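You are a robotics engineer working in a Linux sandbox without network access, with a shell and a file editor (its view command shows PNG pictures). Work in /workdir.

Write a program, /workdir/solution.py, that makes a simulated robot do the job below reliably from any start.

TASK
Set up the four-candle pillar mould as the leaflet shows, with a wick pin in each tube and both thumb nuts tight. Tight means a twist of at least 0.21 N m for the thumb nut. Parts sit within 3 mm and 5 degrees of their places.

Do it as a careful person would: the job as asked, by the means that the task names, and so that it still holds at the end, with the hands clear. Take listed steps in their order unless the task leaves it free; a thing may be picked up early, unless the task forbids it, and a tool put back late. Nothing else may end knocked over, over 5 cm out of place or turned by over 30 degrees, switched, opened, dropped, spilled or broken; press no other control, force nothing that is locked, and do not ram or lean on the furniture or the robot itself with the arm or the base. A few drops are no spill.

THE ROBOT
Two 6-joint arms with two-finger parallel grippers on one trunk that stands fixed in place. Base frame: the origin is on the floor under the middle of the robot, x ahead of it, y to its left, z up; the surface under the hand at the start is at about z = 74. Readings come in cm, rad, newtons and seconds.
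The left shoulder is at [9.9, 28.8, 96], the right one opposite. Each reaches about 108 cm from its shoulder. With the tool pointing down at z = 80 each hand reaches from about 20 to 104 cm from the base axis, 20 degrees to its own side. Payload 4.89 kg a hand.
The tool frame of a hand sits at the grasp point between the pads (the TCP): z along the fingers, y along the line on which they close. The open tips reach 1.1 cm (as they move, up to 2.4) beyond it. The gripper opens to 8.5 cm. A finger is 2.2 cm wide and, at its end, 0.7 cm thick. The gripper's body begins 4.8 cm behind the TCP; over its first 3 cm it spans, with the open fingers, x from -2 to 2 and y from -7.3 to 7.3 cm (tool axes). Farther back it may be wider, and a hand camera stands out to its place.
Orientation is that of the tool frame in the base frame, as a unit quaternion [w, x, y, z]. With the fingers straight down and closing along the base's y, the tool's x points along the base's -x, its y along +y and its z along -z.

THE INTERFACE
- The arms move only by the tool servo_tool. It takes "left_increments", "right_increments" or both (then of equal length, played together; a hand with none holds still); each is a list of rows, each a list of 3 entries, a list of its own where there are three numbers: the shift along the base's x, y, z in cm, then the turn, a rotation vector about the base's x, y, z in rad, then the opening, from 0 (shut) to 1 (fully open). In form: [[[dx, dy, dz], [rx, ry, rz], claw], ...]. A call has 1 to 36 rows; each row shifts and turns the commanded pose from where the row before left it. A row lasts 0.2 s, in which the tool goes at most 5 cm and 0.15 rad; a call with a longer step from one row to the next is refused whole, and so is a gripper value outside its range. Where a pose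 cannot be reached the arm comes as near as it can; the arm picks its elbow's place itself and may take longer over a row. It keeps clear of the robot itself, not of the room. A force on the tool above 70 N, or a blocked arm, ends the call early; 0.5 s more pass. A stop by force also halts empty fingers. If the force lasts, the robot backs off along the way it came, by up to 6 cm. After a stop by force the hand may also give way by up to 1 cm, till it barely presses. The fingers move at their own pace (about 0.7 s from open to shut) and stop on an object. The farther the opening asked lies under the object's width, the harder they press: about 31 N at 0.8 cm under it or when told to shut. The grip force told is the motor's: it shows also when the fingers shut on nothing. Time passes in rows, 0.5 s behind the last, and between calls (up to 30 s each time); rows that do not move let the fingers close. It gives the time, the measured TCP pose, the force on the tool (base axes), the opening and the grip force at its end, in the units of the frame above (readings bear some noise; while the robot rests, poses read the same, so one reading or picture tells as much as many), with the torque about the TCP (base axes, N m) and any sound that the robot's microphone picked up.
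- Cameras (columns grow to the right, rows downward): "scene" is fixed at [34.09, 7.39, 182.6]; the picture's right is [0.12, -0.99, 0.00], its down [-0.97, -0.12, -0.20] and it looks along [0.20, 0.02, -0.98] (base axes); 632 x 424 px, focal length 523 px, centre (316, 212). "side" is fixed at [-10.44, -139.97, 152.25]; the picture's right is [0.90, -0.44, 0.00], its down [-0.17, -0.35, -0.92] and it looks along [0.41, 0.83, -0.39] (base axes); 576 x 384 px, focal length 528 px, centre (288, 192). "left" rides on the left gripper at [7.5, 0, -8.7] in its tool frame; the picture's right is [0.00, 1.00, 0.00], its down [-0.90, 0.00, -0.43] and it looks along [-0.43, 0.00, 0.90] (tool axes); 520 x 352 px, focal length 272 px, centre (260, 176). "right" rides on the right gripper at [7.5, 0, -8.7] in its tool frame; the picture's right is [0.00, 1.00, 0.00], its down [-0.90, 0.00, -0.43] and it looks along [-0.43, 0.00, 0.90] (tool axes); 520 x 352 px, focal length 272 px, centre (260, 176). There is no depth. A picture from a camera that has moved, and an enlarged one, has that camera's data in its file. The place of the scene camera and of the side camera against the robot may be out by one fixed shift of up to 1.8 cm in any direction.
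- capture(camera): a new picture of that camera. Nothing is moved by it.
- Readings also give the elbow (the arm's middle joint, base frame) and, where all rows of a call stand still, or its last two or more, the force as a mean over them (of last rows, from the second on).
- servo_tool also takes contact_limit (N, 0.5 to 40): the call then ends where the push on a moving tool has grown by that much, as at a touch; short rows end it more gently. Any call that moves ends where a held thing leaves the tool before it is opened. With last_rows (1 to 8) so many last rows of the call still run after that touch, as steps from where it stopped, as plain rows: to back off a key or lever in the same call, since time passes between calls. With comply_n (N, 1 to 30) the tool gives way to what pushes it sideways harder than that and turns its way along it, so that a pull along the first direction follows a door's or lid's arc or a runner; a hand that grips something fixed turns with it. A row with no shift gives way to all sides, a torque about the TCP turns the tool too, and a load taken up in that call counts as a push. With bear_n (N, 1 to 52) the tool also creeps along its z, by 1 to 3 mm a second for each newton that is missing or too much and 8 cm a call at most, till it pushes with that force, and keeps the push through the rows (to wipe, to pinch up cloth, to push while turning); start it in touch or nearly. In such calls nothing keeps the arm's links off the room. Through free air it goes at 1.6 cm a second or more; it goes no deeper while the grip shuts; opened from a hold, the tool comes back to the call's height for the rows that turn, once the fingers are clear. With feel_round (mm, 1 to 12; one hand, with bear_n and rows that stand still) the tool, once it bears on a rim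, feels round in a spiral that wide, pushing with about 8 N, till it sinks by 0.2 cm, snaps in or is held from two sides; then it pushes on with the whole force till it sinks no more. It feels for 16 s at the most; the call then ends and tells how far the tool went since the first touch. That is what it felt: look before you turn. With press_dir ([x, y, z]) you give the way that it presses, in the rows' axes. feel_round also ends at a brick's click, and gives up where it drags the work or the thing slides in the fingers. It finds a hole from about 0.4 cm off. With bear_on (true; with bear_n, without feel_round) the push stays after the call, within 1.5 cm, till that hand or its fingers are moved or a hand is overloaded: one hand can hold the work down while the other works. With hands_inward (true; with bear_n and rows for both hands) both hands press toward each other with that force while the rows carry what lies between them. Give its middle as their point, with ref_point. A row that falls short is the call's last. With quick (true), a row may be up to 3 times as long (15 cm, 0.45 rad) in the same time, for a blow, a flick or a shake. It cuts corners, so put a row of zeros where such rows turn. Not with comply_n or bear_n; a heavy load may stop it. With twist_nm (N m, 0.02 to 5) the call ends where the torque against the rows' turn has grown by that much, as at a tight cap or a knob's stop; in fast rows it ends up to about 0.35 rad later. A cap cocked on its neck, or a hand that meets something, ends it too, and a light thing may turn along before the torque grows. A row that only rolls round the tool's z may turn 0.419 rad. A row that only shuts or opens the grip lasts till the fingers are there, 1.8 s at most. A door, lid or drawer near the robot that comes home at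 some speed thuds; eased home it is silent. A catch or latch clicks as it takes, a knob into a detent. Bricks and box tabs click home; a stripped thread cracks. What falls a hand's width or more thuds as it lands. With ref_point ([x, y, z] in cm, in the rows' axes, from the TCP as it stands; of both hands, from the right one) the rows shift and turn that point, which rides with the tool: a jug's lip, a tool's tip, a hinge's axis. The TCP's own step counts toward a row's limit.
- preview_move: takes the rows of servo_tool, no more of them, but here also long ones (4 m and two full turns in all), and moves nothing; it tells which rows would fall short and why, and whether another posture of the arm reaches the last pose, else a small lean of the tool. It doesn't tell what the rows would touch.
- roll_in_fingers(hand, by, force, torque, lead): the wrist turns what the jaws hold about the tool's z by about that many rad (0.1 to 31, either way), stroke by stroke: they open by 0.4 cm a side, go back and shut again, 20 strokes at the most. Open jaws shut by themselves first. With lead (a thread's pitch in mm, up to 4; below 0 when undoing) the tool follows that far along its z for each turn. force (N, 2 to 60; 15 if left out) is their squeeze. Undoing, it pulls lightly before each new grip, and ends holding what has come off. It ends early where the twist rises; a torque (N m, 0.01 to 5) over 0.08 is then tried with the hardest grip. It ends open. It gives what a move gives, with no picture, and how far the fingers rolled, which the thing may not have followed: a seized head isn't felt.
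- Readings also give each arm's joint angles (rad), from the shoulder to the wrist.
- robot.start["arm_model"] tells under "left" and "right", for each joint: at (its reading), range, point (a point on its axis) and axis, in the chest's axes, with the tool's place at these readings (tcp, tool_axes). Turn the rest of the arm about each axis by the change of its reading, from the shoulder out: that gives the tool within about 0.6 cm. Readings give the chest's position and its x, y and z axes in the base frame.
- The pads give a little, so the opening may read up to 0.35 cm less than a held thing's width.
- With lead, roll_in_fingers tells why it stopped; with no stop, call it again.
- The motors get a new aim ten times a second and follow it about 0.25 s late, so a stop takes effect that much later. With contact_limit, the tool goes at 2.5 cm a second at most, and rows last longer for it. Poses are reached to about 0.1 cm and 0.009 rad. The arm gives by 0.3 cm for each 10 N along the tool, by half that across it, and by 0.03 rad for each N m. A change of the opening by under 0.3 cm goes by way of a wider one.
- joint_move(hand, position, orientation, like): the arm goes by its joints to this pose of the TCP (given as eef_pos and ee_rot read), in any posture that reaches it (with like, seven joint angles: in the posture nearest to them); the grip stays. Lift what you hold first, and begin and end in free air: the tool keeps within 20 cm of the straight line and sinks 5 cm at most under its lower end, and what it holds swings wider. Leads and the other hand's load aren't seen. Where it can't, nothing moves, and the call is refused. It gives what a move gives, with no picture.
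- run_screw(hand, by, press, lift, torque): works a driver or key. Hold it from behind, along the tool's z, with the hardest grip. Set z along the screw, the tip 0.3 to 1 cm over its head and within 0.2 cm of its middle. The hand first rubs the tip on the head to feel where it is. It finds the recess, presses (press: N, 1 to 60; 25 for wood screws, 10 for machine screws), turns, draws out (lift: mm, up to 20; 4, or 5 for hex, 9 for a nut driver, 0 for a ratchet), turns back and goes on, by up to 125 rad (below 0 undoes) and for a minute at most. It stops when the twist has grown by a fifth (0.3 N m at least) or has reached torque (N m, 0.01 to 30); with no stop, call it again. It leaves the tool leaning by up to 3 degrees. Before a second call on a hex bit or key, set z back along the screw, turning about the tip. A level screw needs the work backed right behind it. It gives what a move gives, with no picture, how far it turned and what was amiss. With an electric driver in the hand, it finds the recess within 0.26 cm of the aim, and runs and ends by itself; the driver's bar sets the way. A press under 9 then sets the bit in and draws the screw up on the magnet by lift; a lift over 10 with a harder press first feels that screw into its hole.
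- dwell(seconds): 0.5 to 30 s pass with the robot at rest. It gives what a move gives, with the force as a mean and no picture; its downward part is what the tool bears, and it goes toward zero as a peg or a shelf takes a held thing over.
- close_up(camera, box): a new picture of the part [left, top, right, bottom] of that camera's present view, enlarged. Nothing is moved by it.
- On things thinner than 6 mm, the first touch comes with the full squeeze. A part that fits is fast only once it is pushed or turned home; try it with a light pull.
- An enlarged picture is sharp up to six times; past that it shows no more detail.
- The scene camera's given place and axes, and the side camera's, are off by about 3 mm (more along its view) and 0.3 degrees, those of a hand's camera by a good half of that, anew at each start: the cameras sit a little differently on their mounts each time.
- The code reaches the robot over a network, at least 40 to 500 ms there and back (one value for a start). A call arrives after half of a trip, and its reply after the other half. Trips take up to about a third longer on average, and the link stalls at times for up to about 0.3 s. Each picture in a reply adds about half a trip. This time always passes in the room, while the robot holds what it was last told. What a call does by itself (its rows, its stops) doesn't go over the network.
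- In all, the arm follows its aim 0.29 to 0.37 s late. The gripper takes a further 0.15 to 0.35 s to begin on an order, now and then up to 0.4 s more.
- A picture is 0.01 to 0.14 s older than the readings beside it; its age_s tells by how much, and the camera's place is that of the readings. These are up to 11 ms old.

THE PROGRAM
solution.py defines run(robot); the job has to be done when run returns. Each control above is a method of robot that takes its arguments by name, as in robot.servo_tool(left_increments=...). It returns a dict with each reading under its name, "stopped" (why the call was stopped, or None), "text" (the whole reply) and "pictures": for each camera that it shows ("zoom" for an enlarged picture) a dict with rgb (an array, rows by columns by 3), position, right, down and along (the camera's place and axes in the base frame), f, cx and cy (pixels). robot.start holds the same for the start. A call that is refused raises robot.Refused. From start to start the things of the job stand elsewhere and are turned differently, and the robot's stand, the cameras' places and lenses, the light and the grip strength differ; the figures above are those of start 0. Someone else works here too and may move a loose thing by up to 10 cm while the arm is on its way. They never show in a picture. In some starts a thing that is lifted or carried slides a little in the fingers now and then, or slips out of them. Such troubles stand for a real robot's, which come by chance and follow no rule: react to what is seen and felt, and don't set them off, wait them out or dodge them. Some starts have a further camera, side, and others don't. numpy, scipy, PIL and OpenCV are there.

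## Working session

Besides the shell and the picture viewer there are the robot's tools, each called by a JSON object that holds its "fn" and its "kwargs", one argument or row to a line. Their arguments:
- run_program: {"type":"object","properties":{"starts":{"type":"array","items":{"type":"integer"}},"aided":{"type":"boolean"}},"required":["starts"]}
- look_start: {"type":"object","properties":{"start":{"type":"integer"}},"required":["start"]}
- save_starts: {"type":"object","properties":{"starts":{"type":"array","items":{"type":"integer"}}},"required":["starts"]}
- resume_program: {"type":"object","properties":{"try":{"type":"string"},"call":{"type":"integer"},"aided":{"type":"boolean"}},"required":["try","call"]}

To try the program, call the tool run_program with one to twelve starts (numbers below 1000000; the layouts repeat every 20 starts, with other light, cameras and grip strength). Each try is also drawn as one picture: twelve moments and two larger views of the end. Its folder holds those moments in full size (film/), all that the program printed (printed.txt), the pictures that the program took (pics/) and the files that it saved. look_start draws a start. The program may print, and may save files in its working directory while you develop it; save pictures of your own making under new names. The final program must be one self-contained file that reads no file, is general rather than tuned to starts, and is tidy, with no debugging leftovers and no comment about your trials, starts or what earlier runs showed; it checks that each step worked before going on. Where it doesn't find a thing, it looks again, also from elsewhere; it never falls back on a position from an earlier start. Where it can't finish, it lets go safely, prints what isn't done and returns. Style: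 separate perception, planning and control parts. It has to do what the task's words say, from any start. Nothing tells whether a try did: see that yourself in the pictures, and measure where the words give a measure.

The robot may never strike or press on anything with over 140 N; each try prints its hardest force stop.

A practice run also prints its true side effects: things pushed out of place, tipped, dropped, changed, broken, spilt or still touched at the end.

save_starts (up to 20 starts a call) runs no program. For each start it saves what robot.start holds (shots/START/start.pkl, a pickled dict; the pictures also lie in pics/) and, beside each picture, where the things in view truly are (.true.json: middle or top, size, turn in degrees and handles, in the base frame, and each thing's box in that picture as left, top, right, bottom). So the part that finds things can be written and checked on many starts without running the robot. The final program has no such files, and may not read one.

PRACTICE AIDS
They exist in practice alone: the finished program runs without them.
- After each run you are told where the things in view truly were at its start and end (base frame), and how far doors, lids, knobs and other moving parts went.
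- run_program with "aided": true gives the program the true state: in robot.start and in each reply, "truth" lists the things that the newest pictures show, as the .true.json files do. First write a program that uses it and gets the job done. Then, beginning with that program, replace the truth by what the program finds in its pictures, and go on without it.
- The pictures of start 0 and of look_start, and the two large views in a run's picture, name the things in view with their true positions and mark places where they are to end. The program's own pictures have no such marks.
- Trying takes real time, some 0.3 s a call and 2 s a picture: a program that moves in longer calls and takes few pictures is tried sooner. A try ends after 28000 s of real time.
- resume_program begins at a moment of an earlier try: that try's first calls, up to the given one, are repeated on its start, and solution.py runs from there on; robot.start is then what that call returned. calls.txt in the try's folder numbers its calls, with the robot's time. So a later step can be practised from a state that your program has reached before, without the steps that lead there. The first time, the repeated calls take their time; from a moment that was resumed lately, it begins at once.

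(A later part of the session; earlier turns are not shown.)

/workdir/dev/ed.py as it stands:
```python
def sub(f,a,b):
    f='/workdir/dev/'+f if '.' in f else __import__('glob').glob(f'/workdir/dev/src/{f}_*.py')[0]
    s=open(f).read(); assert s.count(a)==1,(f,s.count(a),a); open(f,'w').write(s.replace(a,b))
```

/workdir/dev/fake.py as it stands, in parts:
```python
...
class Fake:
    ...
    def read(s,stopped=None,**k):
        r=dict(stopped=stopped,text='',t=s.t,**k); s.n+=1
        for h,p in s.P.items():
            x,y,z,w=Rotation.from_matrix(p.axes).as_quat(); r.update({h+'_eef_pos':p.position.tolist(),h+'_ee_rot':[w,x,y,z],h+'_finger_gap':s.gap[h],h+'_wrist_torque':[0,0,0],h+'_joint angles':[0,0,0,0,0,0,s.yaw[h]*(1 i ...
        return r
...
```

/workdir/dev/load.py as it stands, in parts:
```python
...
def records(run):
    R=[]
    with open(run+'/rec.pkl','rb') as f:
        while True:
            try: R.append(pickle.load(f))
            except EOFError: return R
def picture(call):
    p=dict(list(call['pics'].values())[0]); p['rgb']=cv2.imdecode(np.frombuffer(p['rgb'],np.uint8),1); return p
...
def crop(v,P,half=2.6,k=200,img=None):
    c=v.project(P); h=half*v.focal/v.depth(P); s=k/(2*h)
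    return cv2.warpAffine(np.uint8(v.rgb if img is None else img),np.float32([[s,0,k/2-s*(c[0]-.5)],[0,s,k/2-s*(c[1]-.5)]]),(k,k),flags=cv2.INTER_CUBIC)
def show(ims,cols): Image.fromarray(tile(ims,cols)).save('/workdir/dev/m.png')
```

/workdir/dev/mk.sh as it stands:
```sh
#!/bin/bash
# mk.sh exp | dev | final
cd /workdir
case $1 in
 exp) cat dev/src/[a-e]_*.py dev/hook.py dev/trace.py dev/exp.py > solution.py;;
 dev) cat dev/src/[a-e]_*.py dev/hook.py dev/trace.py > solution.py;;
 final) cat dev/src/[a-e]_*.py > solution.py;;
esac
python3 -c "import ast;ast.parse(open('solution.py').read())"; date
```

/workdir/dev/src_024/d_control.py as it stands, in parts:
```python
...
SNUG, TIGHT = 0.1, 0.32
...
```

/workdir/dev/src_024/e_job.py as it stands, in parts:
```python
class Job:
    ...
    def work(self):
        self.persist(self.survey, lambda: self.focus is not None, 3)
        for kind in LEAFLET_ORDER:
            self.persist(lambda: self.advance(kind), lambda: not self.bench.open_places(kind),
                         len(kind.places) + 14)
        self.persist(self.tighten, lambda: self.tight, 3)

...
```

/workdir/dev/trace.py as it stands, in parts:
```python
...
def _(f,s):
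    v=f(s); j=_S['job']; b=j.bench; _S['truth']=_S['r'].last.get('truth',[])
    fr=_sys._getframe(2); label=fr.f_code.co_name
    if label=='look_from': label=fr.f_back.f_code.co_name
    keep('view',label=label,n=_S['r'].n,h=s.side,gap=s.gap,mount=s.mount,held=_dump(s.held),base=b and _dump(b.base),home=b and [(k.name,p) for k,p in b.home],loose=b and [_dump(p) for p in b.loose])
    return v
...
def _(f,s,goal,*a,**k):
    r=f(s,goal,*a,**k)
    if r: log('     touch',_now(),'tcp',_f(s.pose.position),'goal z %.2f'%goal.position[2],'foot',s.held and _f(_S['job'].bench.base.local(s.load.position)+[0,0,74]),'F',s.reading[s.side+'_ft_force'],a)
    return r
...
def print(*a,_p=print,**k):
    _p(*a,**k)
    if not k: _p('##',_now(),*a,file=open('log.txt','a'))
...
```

```bash
cd /workdir/dev; cat load.py; cat > tmp.py <<'E'
exec(open("load.py").read())
import sys
R=[r for r in records('../runs/024_start35') if r['tag']=='call']
for r in R:
    if r['name']=='roll_in_fingers' or r['args'].get('twist_nm'):
        t=[l for l in r['reply']['text'].split('\n') if not l.startswith(('left_','right_','chest','t:','left joints','right joints','stops so far','truth'))]
        print(r['n'],r['name'],{k:v for k,v in r['args'].items() if 'incre' not in k},r['reply']['right_wrist_torque'],t)
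E
python3 tmp.py
```

```text
import glob,pickle,json,time
from PIL import Image
exec(''.join(open(f).read() for f in sorted(glob.glob('/workdir/dev/src/[a-e]_*.py'))))
from lib import tile
np.set_printoptions(suppress=True,linewidth=200,precision=3)
NAME={PIN:'wick pin',SEAL:'mould seal',TUBE:'mould tube',SPACER:'spacer sleeve',NUT:'thumb nut'}
def dots(im,v,P,col=(0,255,255),k=1):
    for q in v.project(P)*k: cv2.circle(im,(int(q[0]),int(q[1])),0,col,1)
def records(run):
    R=[]
    with open(run+'/rec.pkl','rb') as f:
        while True:
            try: R.append(pickle.load(f))
            except EOFError: return R
def picture(call):
    p=dict(list(call['pics'].values())[0]); p['rgb']=cv2.imdecode(np.frombuffer(p['rgb'],np.uint8),1); return p
def truth(run):
    s=int(run.split('start')[-1])%20; T={}
    for f in glob.glob(f'/workdir/shots/{s}/pics/*.true.json'):
        for x in json.load(open(f))['things']: T[(x['name'],tuple(x['centre']))]=x
    return list(T.values())
KINDS={k.name:k for k in LEAFLET_ORDER+(BASE,)}
def undump(d): return d and Part(d[1],d[2],KINDS[d[0]],d[3])
def views(run):
    R=records(run); calls={r['n']:r for r in R if r['tag']=='call'}; V={}
    for r in R:
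        if r['tag']=='view':
            v=V[r['n']]=View(picture(calls[r['n']]),r['gap'],r['mount']); v.rec=r; v.label=r['label']; v.truth=calls[r['n']]['reply'].get('truth',[])
            v.held=undump(r['held'])
            if r['base']:
                v.bench=Bench(undump(r['base'])); v.bench.home={(KINDS[k],p) for k,p in r['home']}; v.bench.loose=[undump(p) for p in r['loose']]
    return V
def crop(v,P,half=2.6,k=200,img=None):
    c=v.project(P); h=half*v.focal/v.depth(P); s=k/(2*h)
    return cv2.warpAffine(np.uint8(v.rgb if img is None else img),np.float32([[s,0,k/2-s*(c[0]-.5)],[0,s,k/2-s*(c[1]-.5)]]),(k,k),flags=cv2.INTER_CUBIC)
def show(ims,cols): Image.fromarray(tile(ims,cols)).save('/workdir/dev/m.png')
358 roll_in_fingers {'hand': 'right', 'by': 25.0, 'torque': 0.1, 'lead': np.float64(1.25)} [0.0, 0.01, 0.01] ['fingers rolled: 16.581', 'strokes: 6']
359 roll_in_fingers {'hand': 'right', 'by': np.float64(8.419), 'torque': 0.1, 'lead': np.float64(1.25)} [-0.03, -0.02, 0.0] ['fingers rolled: 8.412', 'strokes: 4']
381 roll_in_fingers {'hand': 'right', 'by': 25.0, 'torque': 0.1, 'lead': np.float64(1.25)} [-0.02, -0.05, 0.0] ['fingers rolled: 16.232', 'strokes: 6']
382 roll_in_fingers {'hand': 'right', 'by': np.float64(8.768), 'torque': 0.1, 'lead': np.float64(1.25)} [0.01, 0.02, -0.01] ['fingers rolled: 8.762', 'strokes: 4']
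388 roll_in_fingers {'hand': 'right', 'by': 16.0, 'torque': 0.1, 'lead': np.float64(1.25)} [0.02, 0.01, 0.01] ['fingers rolled: 10.891', 'strokes: 6', 'stopped: the twist at the wrist rose to the torque asked for']
389 roll_in_fingers {'hand': 'right', 'by': -2.5, 'torque': 0.32, 'lead': np.float64(-1.25)} [0.0, -0.02, 0.01] ['fingers rolled: -2.496', 'strokes: 2']
396 servo_tool {'twist_nm': 0.32} [-0.02, 0.04, 0.01] []
398 roll_in_fingers {'hand': 'right', 'by': 16.0, 'torque': 0.32, 'lead': np.float64(1.25)} [0.02, 0.02, 0.02] ['fingers rolled: 14.539', 'strokes: 10']
399 roll_in_fingers {'hand': 'right', 'by': np.float64(1.4610000000000003), 'torque': 0.32, 'lead': np.float64(1.25)} [-0.01, 0.0, 0.0] ['fingers rolled: 0.0', 'strokes: 2', 'stopped: the twist at the wrist rose to the torque asked for']
406 servo_tool {'twist_nm': 0.32} [0.01, -0.02, 0.11] []
408 roll_in_fingers {'hand': 'right', 'by': 16.0, 'torque': 0.32, 'lead': np.float64(1.25)} [0.01, 0.03, -0.03] ['fingers rolled: 11.449', 'strokes: 8']
409 roll_in_fingers {'hand': 'right', 'by': np.float64(4.551), 'torque': 0.32, 'lead': np.float64(1.25)} [-0.01, -0.02, 0.01] ['fingers rolled: 4.555', 'strokes: 6']
418 servo_tool {'twist_nm': 0.32} [0.14, -0.02, -0.05] ['stopped in row 3 (right hand): the torque grew by the amount asked; the commanded pose is now the measured one']
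426 servo_tool {'twist_nm': 0.32} [-0.01, 0.0, -0.07] ['stopped in row 19 (right hand): the torque grew by the amount asked; the commanded pose is now the measured one']
435 servo_tool {'twist_nm': 0.32} [0.04, -0.04, -0.01] ['stopped in row 4 (right hand): the torque grew by the amount asked; the commanded pose is now the measured one']
```

```bash
cd /workdir/runs; ls 024_start33 024_start33/film; head -5 024_start33/calls.txt; tail -22 024_start33/calls.txt | cut -c1-200; cd ../dev; cat > ends.py <<'E'
# last hand-camera pictures and last film frame of each run
import sys,glob,re
from PIL import Image
rows=[]
for run in sys.argv[1:]:
    P=sorted(glob.glob(f'../runs/{run}/pics/*.png'),key=lambda p:int(re.findall(r'(\d+)_[a-z]+\.png',p)[0]))[-3:]
    F=Image.open(f'../runs/{run}/film.png').crop((0,600,640,1000))
    rows.append([F.resize((400,250))]+[Image.open(p).convert('RGB').resize((370,250)) for p in P])
W=Image.new('RGB',(400+3*370,250*len(rows)))
for j,r in enumerate(rows):
    x=0
    for im in r: W.paste(im,(x,250*j)); x+=im.width
W.save('m.png')
E
python3 ends.py 024_start33 024_start35 024_start37
```

```text
024_start33:
calls.txt
film
film.png
log.txt
pics
printed.txt
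rec.pkl
solution.py

024_start33/film:
00_0s.png
01_45s.png
02_93s.png
03_140s.png
04_201s.png
05_285s.png
06_401s.png
07_566s.png
08_782s.png
09_938s.png
10_1192s.png
11_1372s.png
1 3.6 s servo_tool
2 6.8 s servo_tool
3 7.0 s capture
4 10.1 s servo_tool
5 10.2 s capture
423 1335.3 s capture
424 1336.8 s servo_tool
425 1339.8 s servo_tool
426 1342.1 s servo_tool
427 1343.4 s servo_tool
428 1345.0 s servo_tool
429 1346.7 s servo_tool
430 1349.7 s servo_tool
431 1349.8 s capture
432 1351.4 s servo_tool
433 1354.4 s servo_tool
434 1356.0 s servo_tool
435 1357.1 s servo_tool
436 1358.5 s servo_tool
437 1360.1 s servo_tool
438 1361.5 s servo_tool
439 1361.6 s capture
440 1364.8 s servo_tool
441 1365.0 s capture
442 1367.6 s servo_tool
443 1367.7 s capture
444 1372.1 s servo_tool
```

View /workdir/dev/m.png

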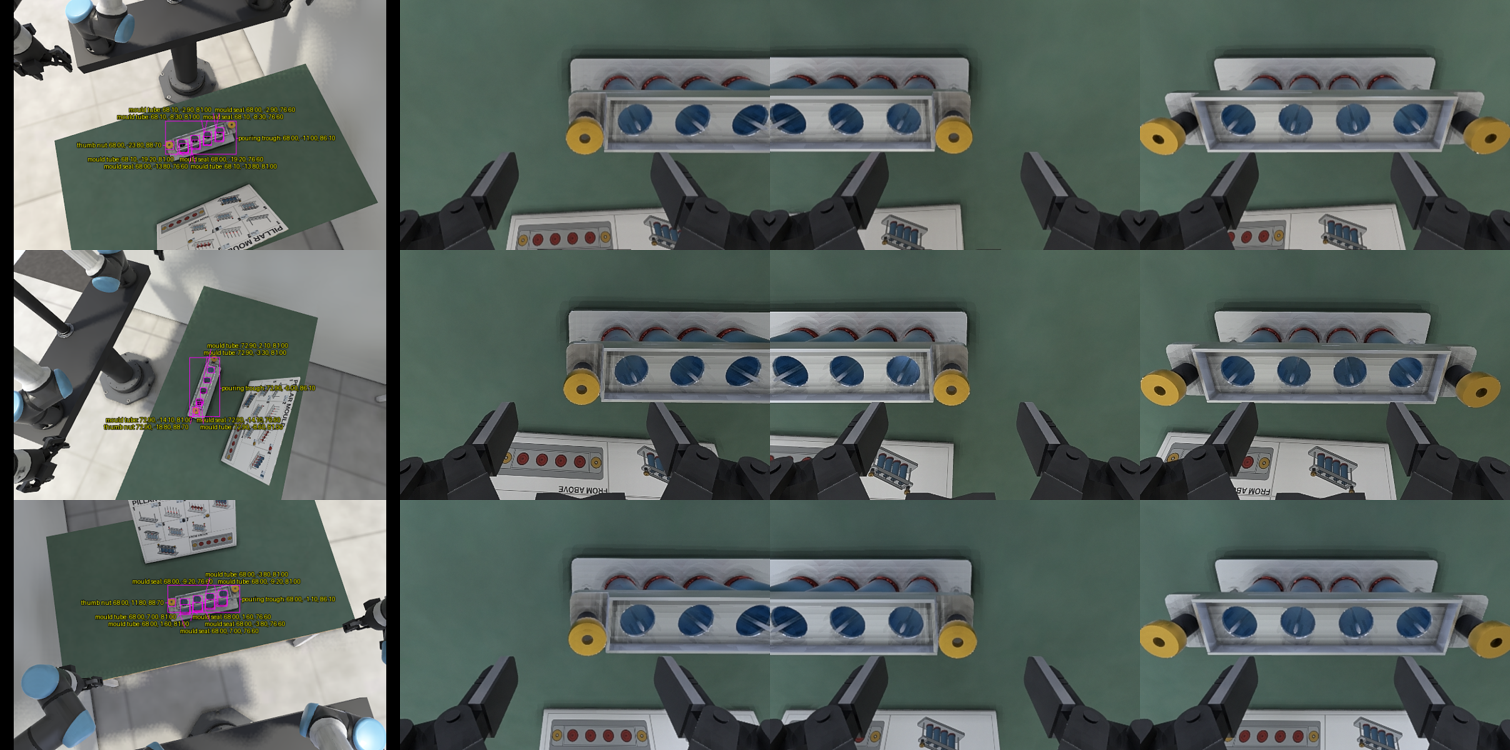

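```bash
cd /workdir/dev; python3 - <<'E'
from ed import sub
sub('e','''        job.work()
    except Impasse''','''        job.work()
        print(f"Done: all parts are home, and both thumb nuts bear {TIGHT} N m.")
    except Impasse''')
E
./mk.sh dev; df -h /workdir | tail -1
```

```text
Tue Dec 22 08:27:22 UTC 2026
/dev/vda        252G  3.8G   78G   5% /
```

{"fn": "run_program", "kwargs": {
  "starts": [38,39,40,43,44,46,72,105]
}}

```text
start 38: the program ran to its end; ended at 1405 s after 470 calls; force stops 0; side effects: none; picture: runs/025_start38/film.png
truly, at the start (base frame, cm): wick pin middle [59.2, 38.0, 80.6], turned -100.0 degrees; mould seal middle [63.3, 22.4, 75.0], turned 115.0 degrees; mould tube middle [79.0, -35.2, 78.5], turned -50.0 degrees; wick pin middle [63.7, 35.2, 80.6], turned -89.0 degrees; mould seal middle [78.1, 43.2, 75.0], turned 51.0 degrees; mould tube middle [53.6, -18.9, 78.5], turned 155.0 degrees; wick pin middle [53.0, 10.0, 80.6], turned -113.0 degrees; mould seal middle [51.1, 24.0, 75.0], turned -137.0 degrees; mould tube middle [62.2, -23.3, 78.5], turned -116.0 degrees; wick pin middle [59.1, 13.6, 80.6], turned -57.0 degrees; mould seal middle [85.0, -1.6, 75.0], turned -150.0 degrees; mould tube middle [83.6, -15.4, 78.5], turned 110.0 degrees; pouring trough middle [84.9, 20.0, 75.1], turned 82.0 degrees; spacer sleeve middle [56.3, -25.0, 75.0], turned -121.0 degrees; spacer sleeve middle [58.2, -8.3, 75.0], turned 175.0 degrees; thumb nut middle [67.6, -33.5, 74.8], turned -9.0 degrees
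truly, at the end (base frame, cm): wick pin middle [68.0, 7.1, 81.3], turned -74.0 degrees; mould seal middle [68.0, -9.1, 76.6], turned -155.0 degrees; mould tube middle [68.0, 7.2, 81.0], turned -141.0 degrees; wick pin middle [68.0, 1.7, 81.3], turned -77.0 degrees; mould seal middle [68.0, 1.7, 76.6], turned -36.0 degrees; mould tube middle [68.0, 1.8, 81.0], turned 65.0 degrees; wick pin middle [67.9, -9.1, 81.3], turned -152.0 degrees; mould seal middle [67.9, -3.6, 76.6], turned -47.0 degrees; mould tube middle [68.0, -9.1, 81.0], turned -27.0 degrees; wick pin middle [67.9, -3.7, 81.3], turned -78.0 degrees; mould seal middle [68.0, 7.1, 76.6], turned 123.0 degrees; mould tube middle [68.0, -3.6, 81.0], turned -159.0 degrees; pouring trough middle [68.0, -1.0, 86.1], turned 90.0 degrees; spacer sleeve middle [68.0, 11.8, 86.9], turned 149.0 degrees; spacer sleeve middle [68.0, -13.8, 86.9], turned -95.0 degrees; thumb nut middle [68.0, 11.8, 88.7], turned 43.0 degrees
Done: all parts are home, and both thumb nuts bear 0.32 N m.

start 39: the program ran to its end; ended at 1380 s after 457 calls; force stops 0; side effects: none; picture: runs/025_start39/film.png
truly, at the start (base frame, cm): wick pin middle [67.0, 23.3, 80.6], turned -60.0 degrees; mould seal middle [83.9, 28.0, 75.0], turned 48.0 degrees; mould tube middle [86.2, -35.8, 78.5], turned 84.0 degrees; wick pin middle [62.0, 24.7, 80.6], turned -68.0 degrees; mould seal middle [58.1, -16.1, 75.0], turned -127.0 degrees; mould tube middle [62.6, -27.1, 78.5], turned 128.0 degrees; wick pin middle [66.7, 18.1, 80.6], turned -75.0 degrees; mould seal middle [75.0, 17.4, 75.0], turned -77.0 degrees; mould tube middle [73.5, -34.9, 78.5], turned 39.0 degrees; wick pin middle [57.2, 15.5, 80.6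], turned -76.0 degrees; mould seal middle [63.6, 42.5, 75.0], turned -31.0 degrees; mould tube middle [61.4, -53.8, 78.5], turned 20.0 degrees; pouring trough middle [81.9, -7.6, 75.1], turned -102.0 degrees; spacer sleeve middle [54.7, -28.8, 75.0], turned 33.0 degrees; spacer sleeve middle [54.8, 6.0, 75.0], turned -74.0 degrees; thumb nut middle [76.7, -26.4, 74.8], turned -169.0 degrees
truly, at the end (base frame, cm): wick pin middle [67.9, -3.4, 81.3], turned -50.0 degrees; mould seal middle [67.9, -3.4, 76.6], turned -42.0 degrees; mould tube middle [67.9, -3.4, 81.0], turned -6.0 degrees; wick pin middle [67.9, 2.1, 81.3], turned -31.0 degrees; mould seal middle [67.8, -14.1, 76.6], turned -36.0 degrees; mould tube middle [67.8, -14.2, 81.0], turned -143.0 degrees; wick pin middle [67.9, -14.1, 81.3], turned -107.0 degrees; mould seal middle [67.8, -8.7, 76.6], turned 11.0 degrees; mould tube middle [67.8, -8.7, 81.0], turned 128.0 degrees; wick pin middle [67.9, -8.7, 81.3], turned -83.0 degrees; mould seal middle [67.9, 2.1, 76.6], turned -124.0 degrees; mould tube middle [67.9, 2.1, 81.0], turned -70.0 degrees; pouring trough middle [67.9, -6.1, 86.1], turned -90.0 degrees; spacer sleeve middle [67.9, -18.8, 86.9], turned 123.0 degrees; spacer sleeve middle [67.9, 6.7, 86.9], turned -165.0 degrees; thumb nut middle [67.9, -18.8, 88.7], turned -144.0 degrees
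Done: all parts are home, and both thumb nuts bear 0.32 N m.

start 40: the program ran to its end; ended at 1422 s after 453 calls; force stops 0; side effects: none; picture: runs/025_start40/film.png
truly, at the start (base frame, cm): wick pin middle [46.1, 34.1, 80.6], turned -97.0 degrees; mould seal middle [67.7, 25.4, 75.0], turned -130.0 degrees; mould tube middle [50.9, 3.9, 78.5], turned -105.0 degrees; wick pin middle [53.8, 29.8, 80.6], turned -86.0 degrees; mould seal middle [64.0, 44.8, 75.0], turned -116.0 degrees; mould tube middle [51.1, -7.4, 78.5], turned -176.0 degrees; wick pin middle [58.3, 32.7, 80.6], turned -76.0 degrees; mould seal middle [50.5, 14.8, 75.0], turned 167.0 degrees; mould tube middle [53.9, -36.8, 78.5], turned -24.0 degrees; wick pin middle [54.2, 23.5, 80.6], turned -106.0 degrees; mould seal middle [79.4, 34.1, 75.0], turned -16.0 degrees; mould tube middle [50.0, -24.1, 78.5], turned -130.0 degrees; pouring trough middle [74.9, -5.8, 75.1], turned -102.0 degrees; spacer sleeve middle [61.0, -30.3, 75.0], turned 26.0 degrees; spacer sleeve middle [63.1, -41.6, 75.0], turned 20.0 degrees; thumb nut middle [50.4, -16.3, 74.8], turned 101.0 degrees
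truly, at the end (base frame, cm): wick pin middle [63.0, 12.1, 81.3], turned -62.0 degrees; mould seal middle [63.0, 1.2, 76.6], turned -37.0 degrees; mould tube middle [63.0, 1.2, 81.0], turned -15.0 degrees; wick pin middle [63.0, 1.2, 81.3], turned -97.0 degrees; mould seal middle [63.0, 12.1, 76.6], turned 152.0 degrees; mould tube middle [63.0, -4.1, 81.0], turned -86.0 degrees; wick pin middle [63.0, 6.7, 81.3], turned -58.0 degrees; mould seal middle [63.0, -4.1, 76.6], turned -98.0 degrees; mould tube middle [63.0, 12.1, 81.0], turned -114.0 degrees; wick pin middle [63.0, -4.1, 81.3], turned -146.0 degrees; mould seal middle [63.0, 6.7, 76.6], turned -105.0 degrees; mould tube middle [63.0, 6.7, 81.0], turned 140.0 degrees; pouring trough middle [63.0, 4.0, 86.1], turned -90.0 degrees; spacer sleeve middle [63.0, -8.8, 86.9], turned 116.0 degrees; spacer sleeve middle [63.0, 16.8, 86.9], turned -73.0 degrees; thumb nut middle [63.0, 16.8, 88.7], turned -169.0 degrees
Trying again: the pouring trough slipped out of the fingers.
Trying again: the fingers met something on their way to the pouring trough.
Done: all parts are home, and both thumb nuts bear 0.32 N m.

start 43: the program ran to its end; ended at 1446 s after 497 calls; force stops 0; side effects: none; picture: runs/025_start43/film.png
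truly, at the start (base frame, cm): wick pin middle [50.5, 28.0, 80.6], turned -108.0 degrees; mould seal middle [73.0, 38.5, 75.0], turned -33.0 degrees; mould tube middle [55.6, -7.1, 78.5], turned -127.0 degrees; wick pin middle [49.7, 22.7, 80.6], turned -114.0 degrees; mould seal middle [64.0, 20.9, 75.0], turned 112.0 degrees; mould tube middle [52.8, -36.4, 78.5], turned -160.0 degrees; wick pin middle [60.0, 14.5, 80.6], turned -102.0 degrees; mould seal middle [84.6, 16.9, 75.0], turned 82.0 degrees; mould tube middle [57.7, -24.2, 78.5], turned 87.0 degrees; wick pin middle [60.1, 3.4, 80.6], turned -105.0 degrees; mould seal middle [53.5, 8.0, 75.0], turned -86.0 degrees; mould tube middle [81.5, -24.6, 78.5], turned -46.0 degrees; pouring trough middle [81.7, -3.9, 75.1], turned -72.0 degrees; spacer sleeve middle [69.2, -32.8, 75.0], turned 175.0 degrees; spacer sleeve middle [51.7, -49.0, 75.0], turned 34.0 degrees; thumb nut middle [50.4, -20.2, 74.8], turned 174.0 degrees
truly, at the end (base frame, cm): wick pin middle [67.9, 2.0, 81.3], turned -72.0 degrees; mould seal middle [67.9, 2.0, 76.6], turned -130.0 degrees; mould tube middle [67.8, -8.8, 81.0], turned -37.0 degrees; wick pin middle [67.9, -3.4, 81.3], turned -101.0 degrees; mould seal middle [67.8, -8.7, 76.6], turned -160.0 degrees; mould tube middle [67.9, 2.0, 81.0], turned 109.0 degrees; wick pin middle [67.9, -14.1, 81.3], turned -148.0 degrees; mould seal middle [67.9, -3.4, 76.6], turned -11.0 degrees; mould tube middle [67.9, -14.1, 81.0], turned 177.0 degrees; wick pin middle [67.9, -8.7, 81.3], turned -120.0 degrees; mould seal middle [67.9, -14.2, 76.6], turned 4.0 degrees; mould tube middle [67.9, -3.4, 81.0], turned -136.0 degrees; pouring trough middle [67.9, -6.1, 86.1], turned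 -90.0 degrees; spacer sleeve middle [67.9, -18.8, 86.9], turned -96.0 degrees; spacer sleeve middle [67.9, 6.7, 86.9], turned -55.0 degrees; thumb nut middle [67.9, -18.8, 88.7], turned -164.0 degrees
Done: all parts are home, and both thumb nuts bear 0.32 N m.

start 44: the program ran to its end; ended at 1472 s after 496 calls; force stops 0; side effects: none; picture: runs/025_start44/film.png
truly, at the start (base frame, cm): wick pin middle [65.9, 25.8, 80.6], turned -95.0 degrees; mould seal middle [71.3, 33.5, 75.0], turned -10.0 degrees; mould tube middle [62.4, -31.8, 78.5], turned 17.0 degrees; wick pin middle [54.8, 15.1, 80.6], turned -118.0 degrees; mould seal middle [61.6, 8.2, 75.0], turned -3.0 degrees; mould tube middle [83.6, -40.9, 78.5], turned -154.0 degrees; wick pin middle [62.9, 16.0, 80.6], turned -53.0 degrees; mould seal middle [58.6, 39.1, 75.0], turned -113.0 degrees; mould tube middle [58.5, -53.0, 78.5], turned 111.0 degrees; wick pin middle [68.1, 12.8, 80.6], turned -89.0 degrees; mould seal middle [76.9, 18.6, 75.0], turned 8.0 degrees; mould tube middle [88.2, -25.1, 78.5], turned 67.0 degrees; pouring trough middle [88.0, -3.6, 75.1], turned 92.0 degrees; spacer sleeve middle [62.4, -13.7, 75.0], turned -70.0 degrees; spacer sleeve middle [61.3, -0.7, 75.0], turned 68.0 degrees; thumb nut middle [59.2, -22.2, 74.8], turned 26.0 degrees
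truly, at the end (base frame, cm): wick pin middle [73.0, -8.7, 81.3], turned -109.0 degrees; mould seal middle [73.0, -3.4, 76.6], turned -105.0 degrees; mould tube middle [73.0, -14.0, 81.0], turned 107.0 degrees; wick pin middle [72.9, 2.1, 81.3], turned -77.0 degrees; mould seal middle [73.0, -14.1, 76.6], turned 86.0 degrees; mould tube middle [73.0, -3.3, 81.0], turned 116.0 degrees; wick pin middle [73.0, -14.1, 81.3], turned -94.0 degrees; mould seal middle [73.0, 2.2, 76.6], turned 147.0 degrees; mould tube middle [72.9, 2.2, 81.0], turned -2.0 degrees; wick pin middle [73.0, -3.3, 81.3], turned -75.0 degrees; mould seal middle [73.0, -8.7, 76.6], turned 100.0 degrees; mould tube middle [73.0, -8.7, 81.0], turned 158.0 degrees; pouring trough middle [73.0, -6.0, 86.1], turned 90.0 degrees; spacer sleeve middle [73.0, -18.8, 86.9], turned 20.0 degrees; spacer sleeve middle [73.0, 6.8, 86.9], turned -22.0 degrees; thumb nut middle [73.0, -18.8, 88.7], turned 55.0 degrees
Trying again: the tube slipped out of the fingers.
Done: all parts are home, and both thumb nuts bear 0.32 N m.

start 46: the program ran to its end; ended at 1466 s after 448 calls; force stops 0; side effects: none; picture: runs/025_start46/film.png
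truly, at the start (base frame, cm): wick pin middle [57.3, 30.1, 80.6], turned -52.0 degrees; mould seal middle [74.0, 20.3, 75.0], turned -19.0 degrees; mould tube middle [59.9, -25.6, 78.5], turned 76.0 degrees; wick pin middle [61.8, 12.6, 80.6], turned -103.0 degrees; mould seal middle [64.7, 25.6, 75.0], turned 17.0 degrees; mould tube middle [57.1, -4.5, 78.5], turned 139.0 degrees; wick pin middle [52.6, 20.8, 80.6], turned -87.0 degrees; mould seal middle [60.3, 38.5, 75.0], turned 31.0 degrees; mould tube middle [68.5, -30.2, 78.5], turned 7.0 degrees; wick pin middle [55.8, 14.3, 80.6], turned -69.0 degrees; mould seal middle [49.6, 7.7, 75.0], turned -65.0 degrees; mould tube middle [62.9, -53.0, 78.5], turned -55.0 degrees; pouring trough middle [81.8, -9.1, 75.1], turned 104.0 degrees; spacer sleeve middle [50.4, -20.6, 75.0], turned 73.0 degrees; spacer sleeve middle [56.0, 8.0, 75.0], turned 56.0 degrees; thumb nut middle [54.9, -13.1, 74.8], turned 76.0 degrees
truly, at the end (base frame, cm): wick pin middle [68.0, 2.0, 81.3], turned -27.0 degrees; mould seal middle [68.0, -8.7, 76.6], turned 77.0 degrees; mould tube middle [68.0, -8.7, 81.0], turned 167.0 degrees; wick pin middle [68.0, -8.7, 81.3], turned -121.0 degrees; mould seal middle [67.9, -3.3, 76.6], turned -80.0 degrees; mould tube middle [68.0, -14.1, 81.0], turned -131.0 degrees; wick pin middle [67.9, -3.3, 81.3], turned -73.0 degrees; mould seal middle [68.0, 2.1, 76.6], turned -56.0 degrees; mould tube middle [68.0, -3.3, 81.0], turned -83.0 degrees; wick pin middle [68.0, -14.1, 81.3], turned -105.0 degrees; mould seal middle [68.0, -14.1, 76.6], turned 26.0 degrees; mould tube middle [67.9, 2.1, 81.0], turned -146.0 degrees; pouring trough middle [68.0, -6.0, 86.1], turned 90.0 degrees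; spacer sleeve middle [68.0, -18.8, 86.9], turned 165.0 degrees; spacer sleeve middle [68.0, 6.8, 86.9], turned -35.0 degrees; thumb nut middle [67.9, -18.8, 88.7], turned 97.0 degrees
Trying again: the wick pin slipped out of the fingers.
Done: all parts are home, and both thumb nuts bear 0.32 N m.

start 72: the program ran to its end; ended at 1823 s after 645 calls; force stops 0; side effects: none; picture: runs/025_start72/film.png
truly, at the start (base frame, cm): wick pin middle [65.7, 29.4, 80.6], turned -93.0 degrees; mould seal middle [60.5, 41.9, 75.0], turned -23.0 degrees; mould tube middle [61.9, -18.6, 78.5], turned -7.0 degrees; wick pin middle [73.2, 12.0, 80.6], turned -98.0 degrees; mould seal middle [56.7, 2.8, 75.0], turned -164.0 degrees; mould tube middle [64.2, -34.7, 78.5], turned -62.0 degrees; wick pin middle [55.3, 10.9, 80.6], turned -92.0 degrees; mould seal middle [57.2, 18.2, 75.0], turned -108.0 degrees; mould tube middle [80.3, -26.1, 78.5], turned -103.0 degrees; wick pin middle [69.7, 18.8, 80.6], turned -75.0 degrees; mould seal middle [81.4, 38.0, 75.0], turned -120.0 degrees; mould tube middle [88.1, -36.3, 78.5], turned 80.0 degrees; pouring trough middle [89.2, -4.7, 75.1], turned -94.0 degrees; spacer sleeve middle [63.8, -8.1, 75.0], turned 151.0 degrees; spacer sleeve middle [65.3, -1.3, 75.0], turned -29.0 degrees; thumb nut middle [56.7, -36.4, 74.8], turned 47.0 degrees
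truly, at the end (base frame, cm): wick pin middle [73.0, 2.1, 81.3], turned -73.0 degrees; mould seal middle [72.9, 2.2, 76.6], turned -114.0 degrees; mould tube middle [73.0, -14.0, 81.0], turned 82.0 degrees; wick pin middle [73.0, -3.2, 81.3], turned -55.0 degrees; mould seal middle [73.0, -8.6, 76.6], turned -77.0 degrees; mould tube middle [73.0, -3.2, 81.0], turned -150.0 degrees; wick pin middle [73.0, -14.0, 81.3], turned -129.0 degrees; mould seal middle [73.0, -14.0, 76.6], turned 22.0 degrees; mould tube middle [73.0, -8.6, 81.0], turned -13.0 degrees; wick pin middle [73.0, -8.6, 81.3], turned -123.0 degrees; mould seal middle [73.0, -3.2, 76.6], turned 145.0 degrees; mould tube middle [72.9, 2.2, 81.0], turned -11.0 degrees; pouring trough middle [73.0, -5.9, 86.1], turned -90.0 degrees; spacer sleeve middle [72.9, -18.7, 86.9], turned -119.0 degrees; spacer sleeve middle [73.0, 6.8, 86.9], turned -172.0 degrees; thumb nut middle [73.0, 6.8, 88.7], turned 124.0 degrees
Trying again: the wick pin slipped out of the fingers.
Trying again: the wick pin slipped out of the fingers.
Trying again: the wick pin slipped out of the fingers.
Trying again: the seal slipped out of the fingers.
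Trying again: the fingers missed the seal.
Trying again: the spacer sleeve slipped out of the fingers.
Done: all parts are home, and both thumb nuts bear 0.32 N m.

start 105: the program ran to its end; ended at 1682 s after 509 calls; force stops 0; side effects: none; picture: runs/025_start105/film.png
truly, at the start (base frame, cm): wick pin middle [69.3, 37.1, 80.6], turned -88.0 degrees; mould seal middle [53.2, 9.9, 75.0], turned 23.0 degrees; mould tube middle [61.6, -7.4, 78.5], turned 59.0 degrees; wick pin middle [68.9, 27.8, 80.6], turned -62.0 degrees; mould seal middle [64.0, 9.8, 75.0], turned 166.0 degrees; mould tube middle [61.2, -0.2, 78.5], turned 147.0 degrees; wick pin middle [70.6, 32.6, 80.6], turned -102.0 degrees; mould seal middle [89.8, 31.8, 75.0], turned -71.0 degrees; mould tube middle [66.5, -20.3, 78.5], turned 115.0 degrees; wick pin middle [57.2, 18.1, 80.6], turned -98.0 degrees; mould seal middle [90.7, 22.3, 75.0], turned -93.0 degrees; mould tube middle [71.9, -37.1, 78.5], turned -13.0 degrees; pouring trough middle [86.6, 3.2, 75.1], turned 93.0 degrees; spacer sleeve middle [60.7, -30.0, 75.0], turned 169.0 degrees; spacer sleeve middle [75.8, -21.9, 75.0], turned -166.0 degrees; thumb nut middle [63.7, -14.3, 74.8], turned -177.0 degrees
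truly, at the end (base frame, cm): wick pin middle [73.0, 12.1, 81.3], turned -51.0 degrees; mould seal middle [73.0, 1.3, 76.6], turned 113.0 degrees; mould tube middle [73.0, 1.4, 81.0], turned 148.0 degrees; wick pin middle [73.0, 1.3, 81.3], turned -75.0 degrees; mould seal middle [73.0, -4.0, 76.6], turned -102.0 degrees; mould tube middle [73.0, -4.1, 81.0], turned -92.0 degrees; wick pin middle [73.0, 6.7, 81.3], turned -99.0 degrees; mould seal middle [73.0, 12.1, 76.6], turned -164.0 degrees; mould tube middle [73.0, 6.7, 81.0], turned 25.0 degrees; wick pin middle [73.0, -4.1, 81.3], turned -149.0 degrees; mould seal middle [73.0, 6.7, 76.6], turned 175.0 degrees; mould tube middle [73.1, 12.1, 81.0], turned -102.0 degrees; pouring trough middle [73.0, 4.0, 86.1], turned 90.0 degrees; spacer sleeve middle [73.0, -8.8, 86.9], turned -102.0 degrees; spacer sleeve middle [73.0, 16.8, 86.9], turned 104.0 degrees; thumb nut middle [73.0, -8.8, 88.7], turned -155.0 degrees
Done: all parts are home, and both thumb nuts bear 0.32 N m.
```

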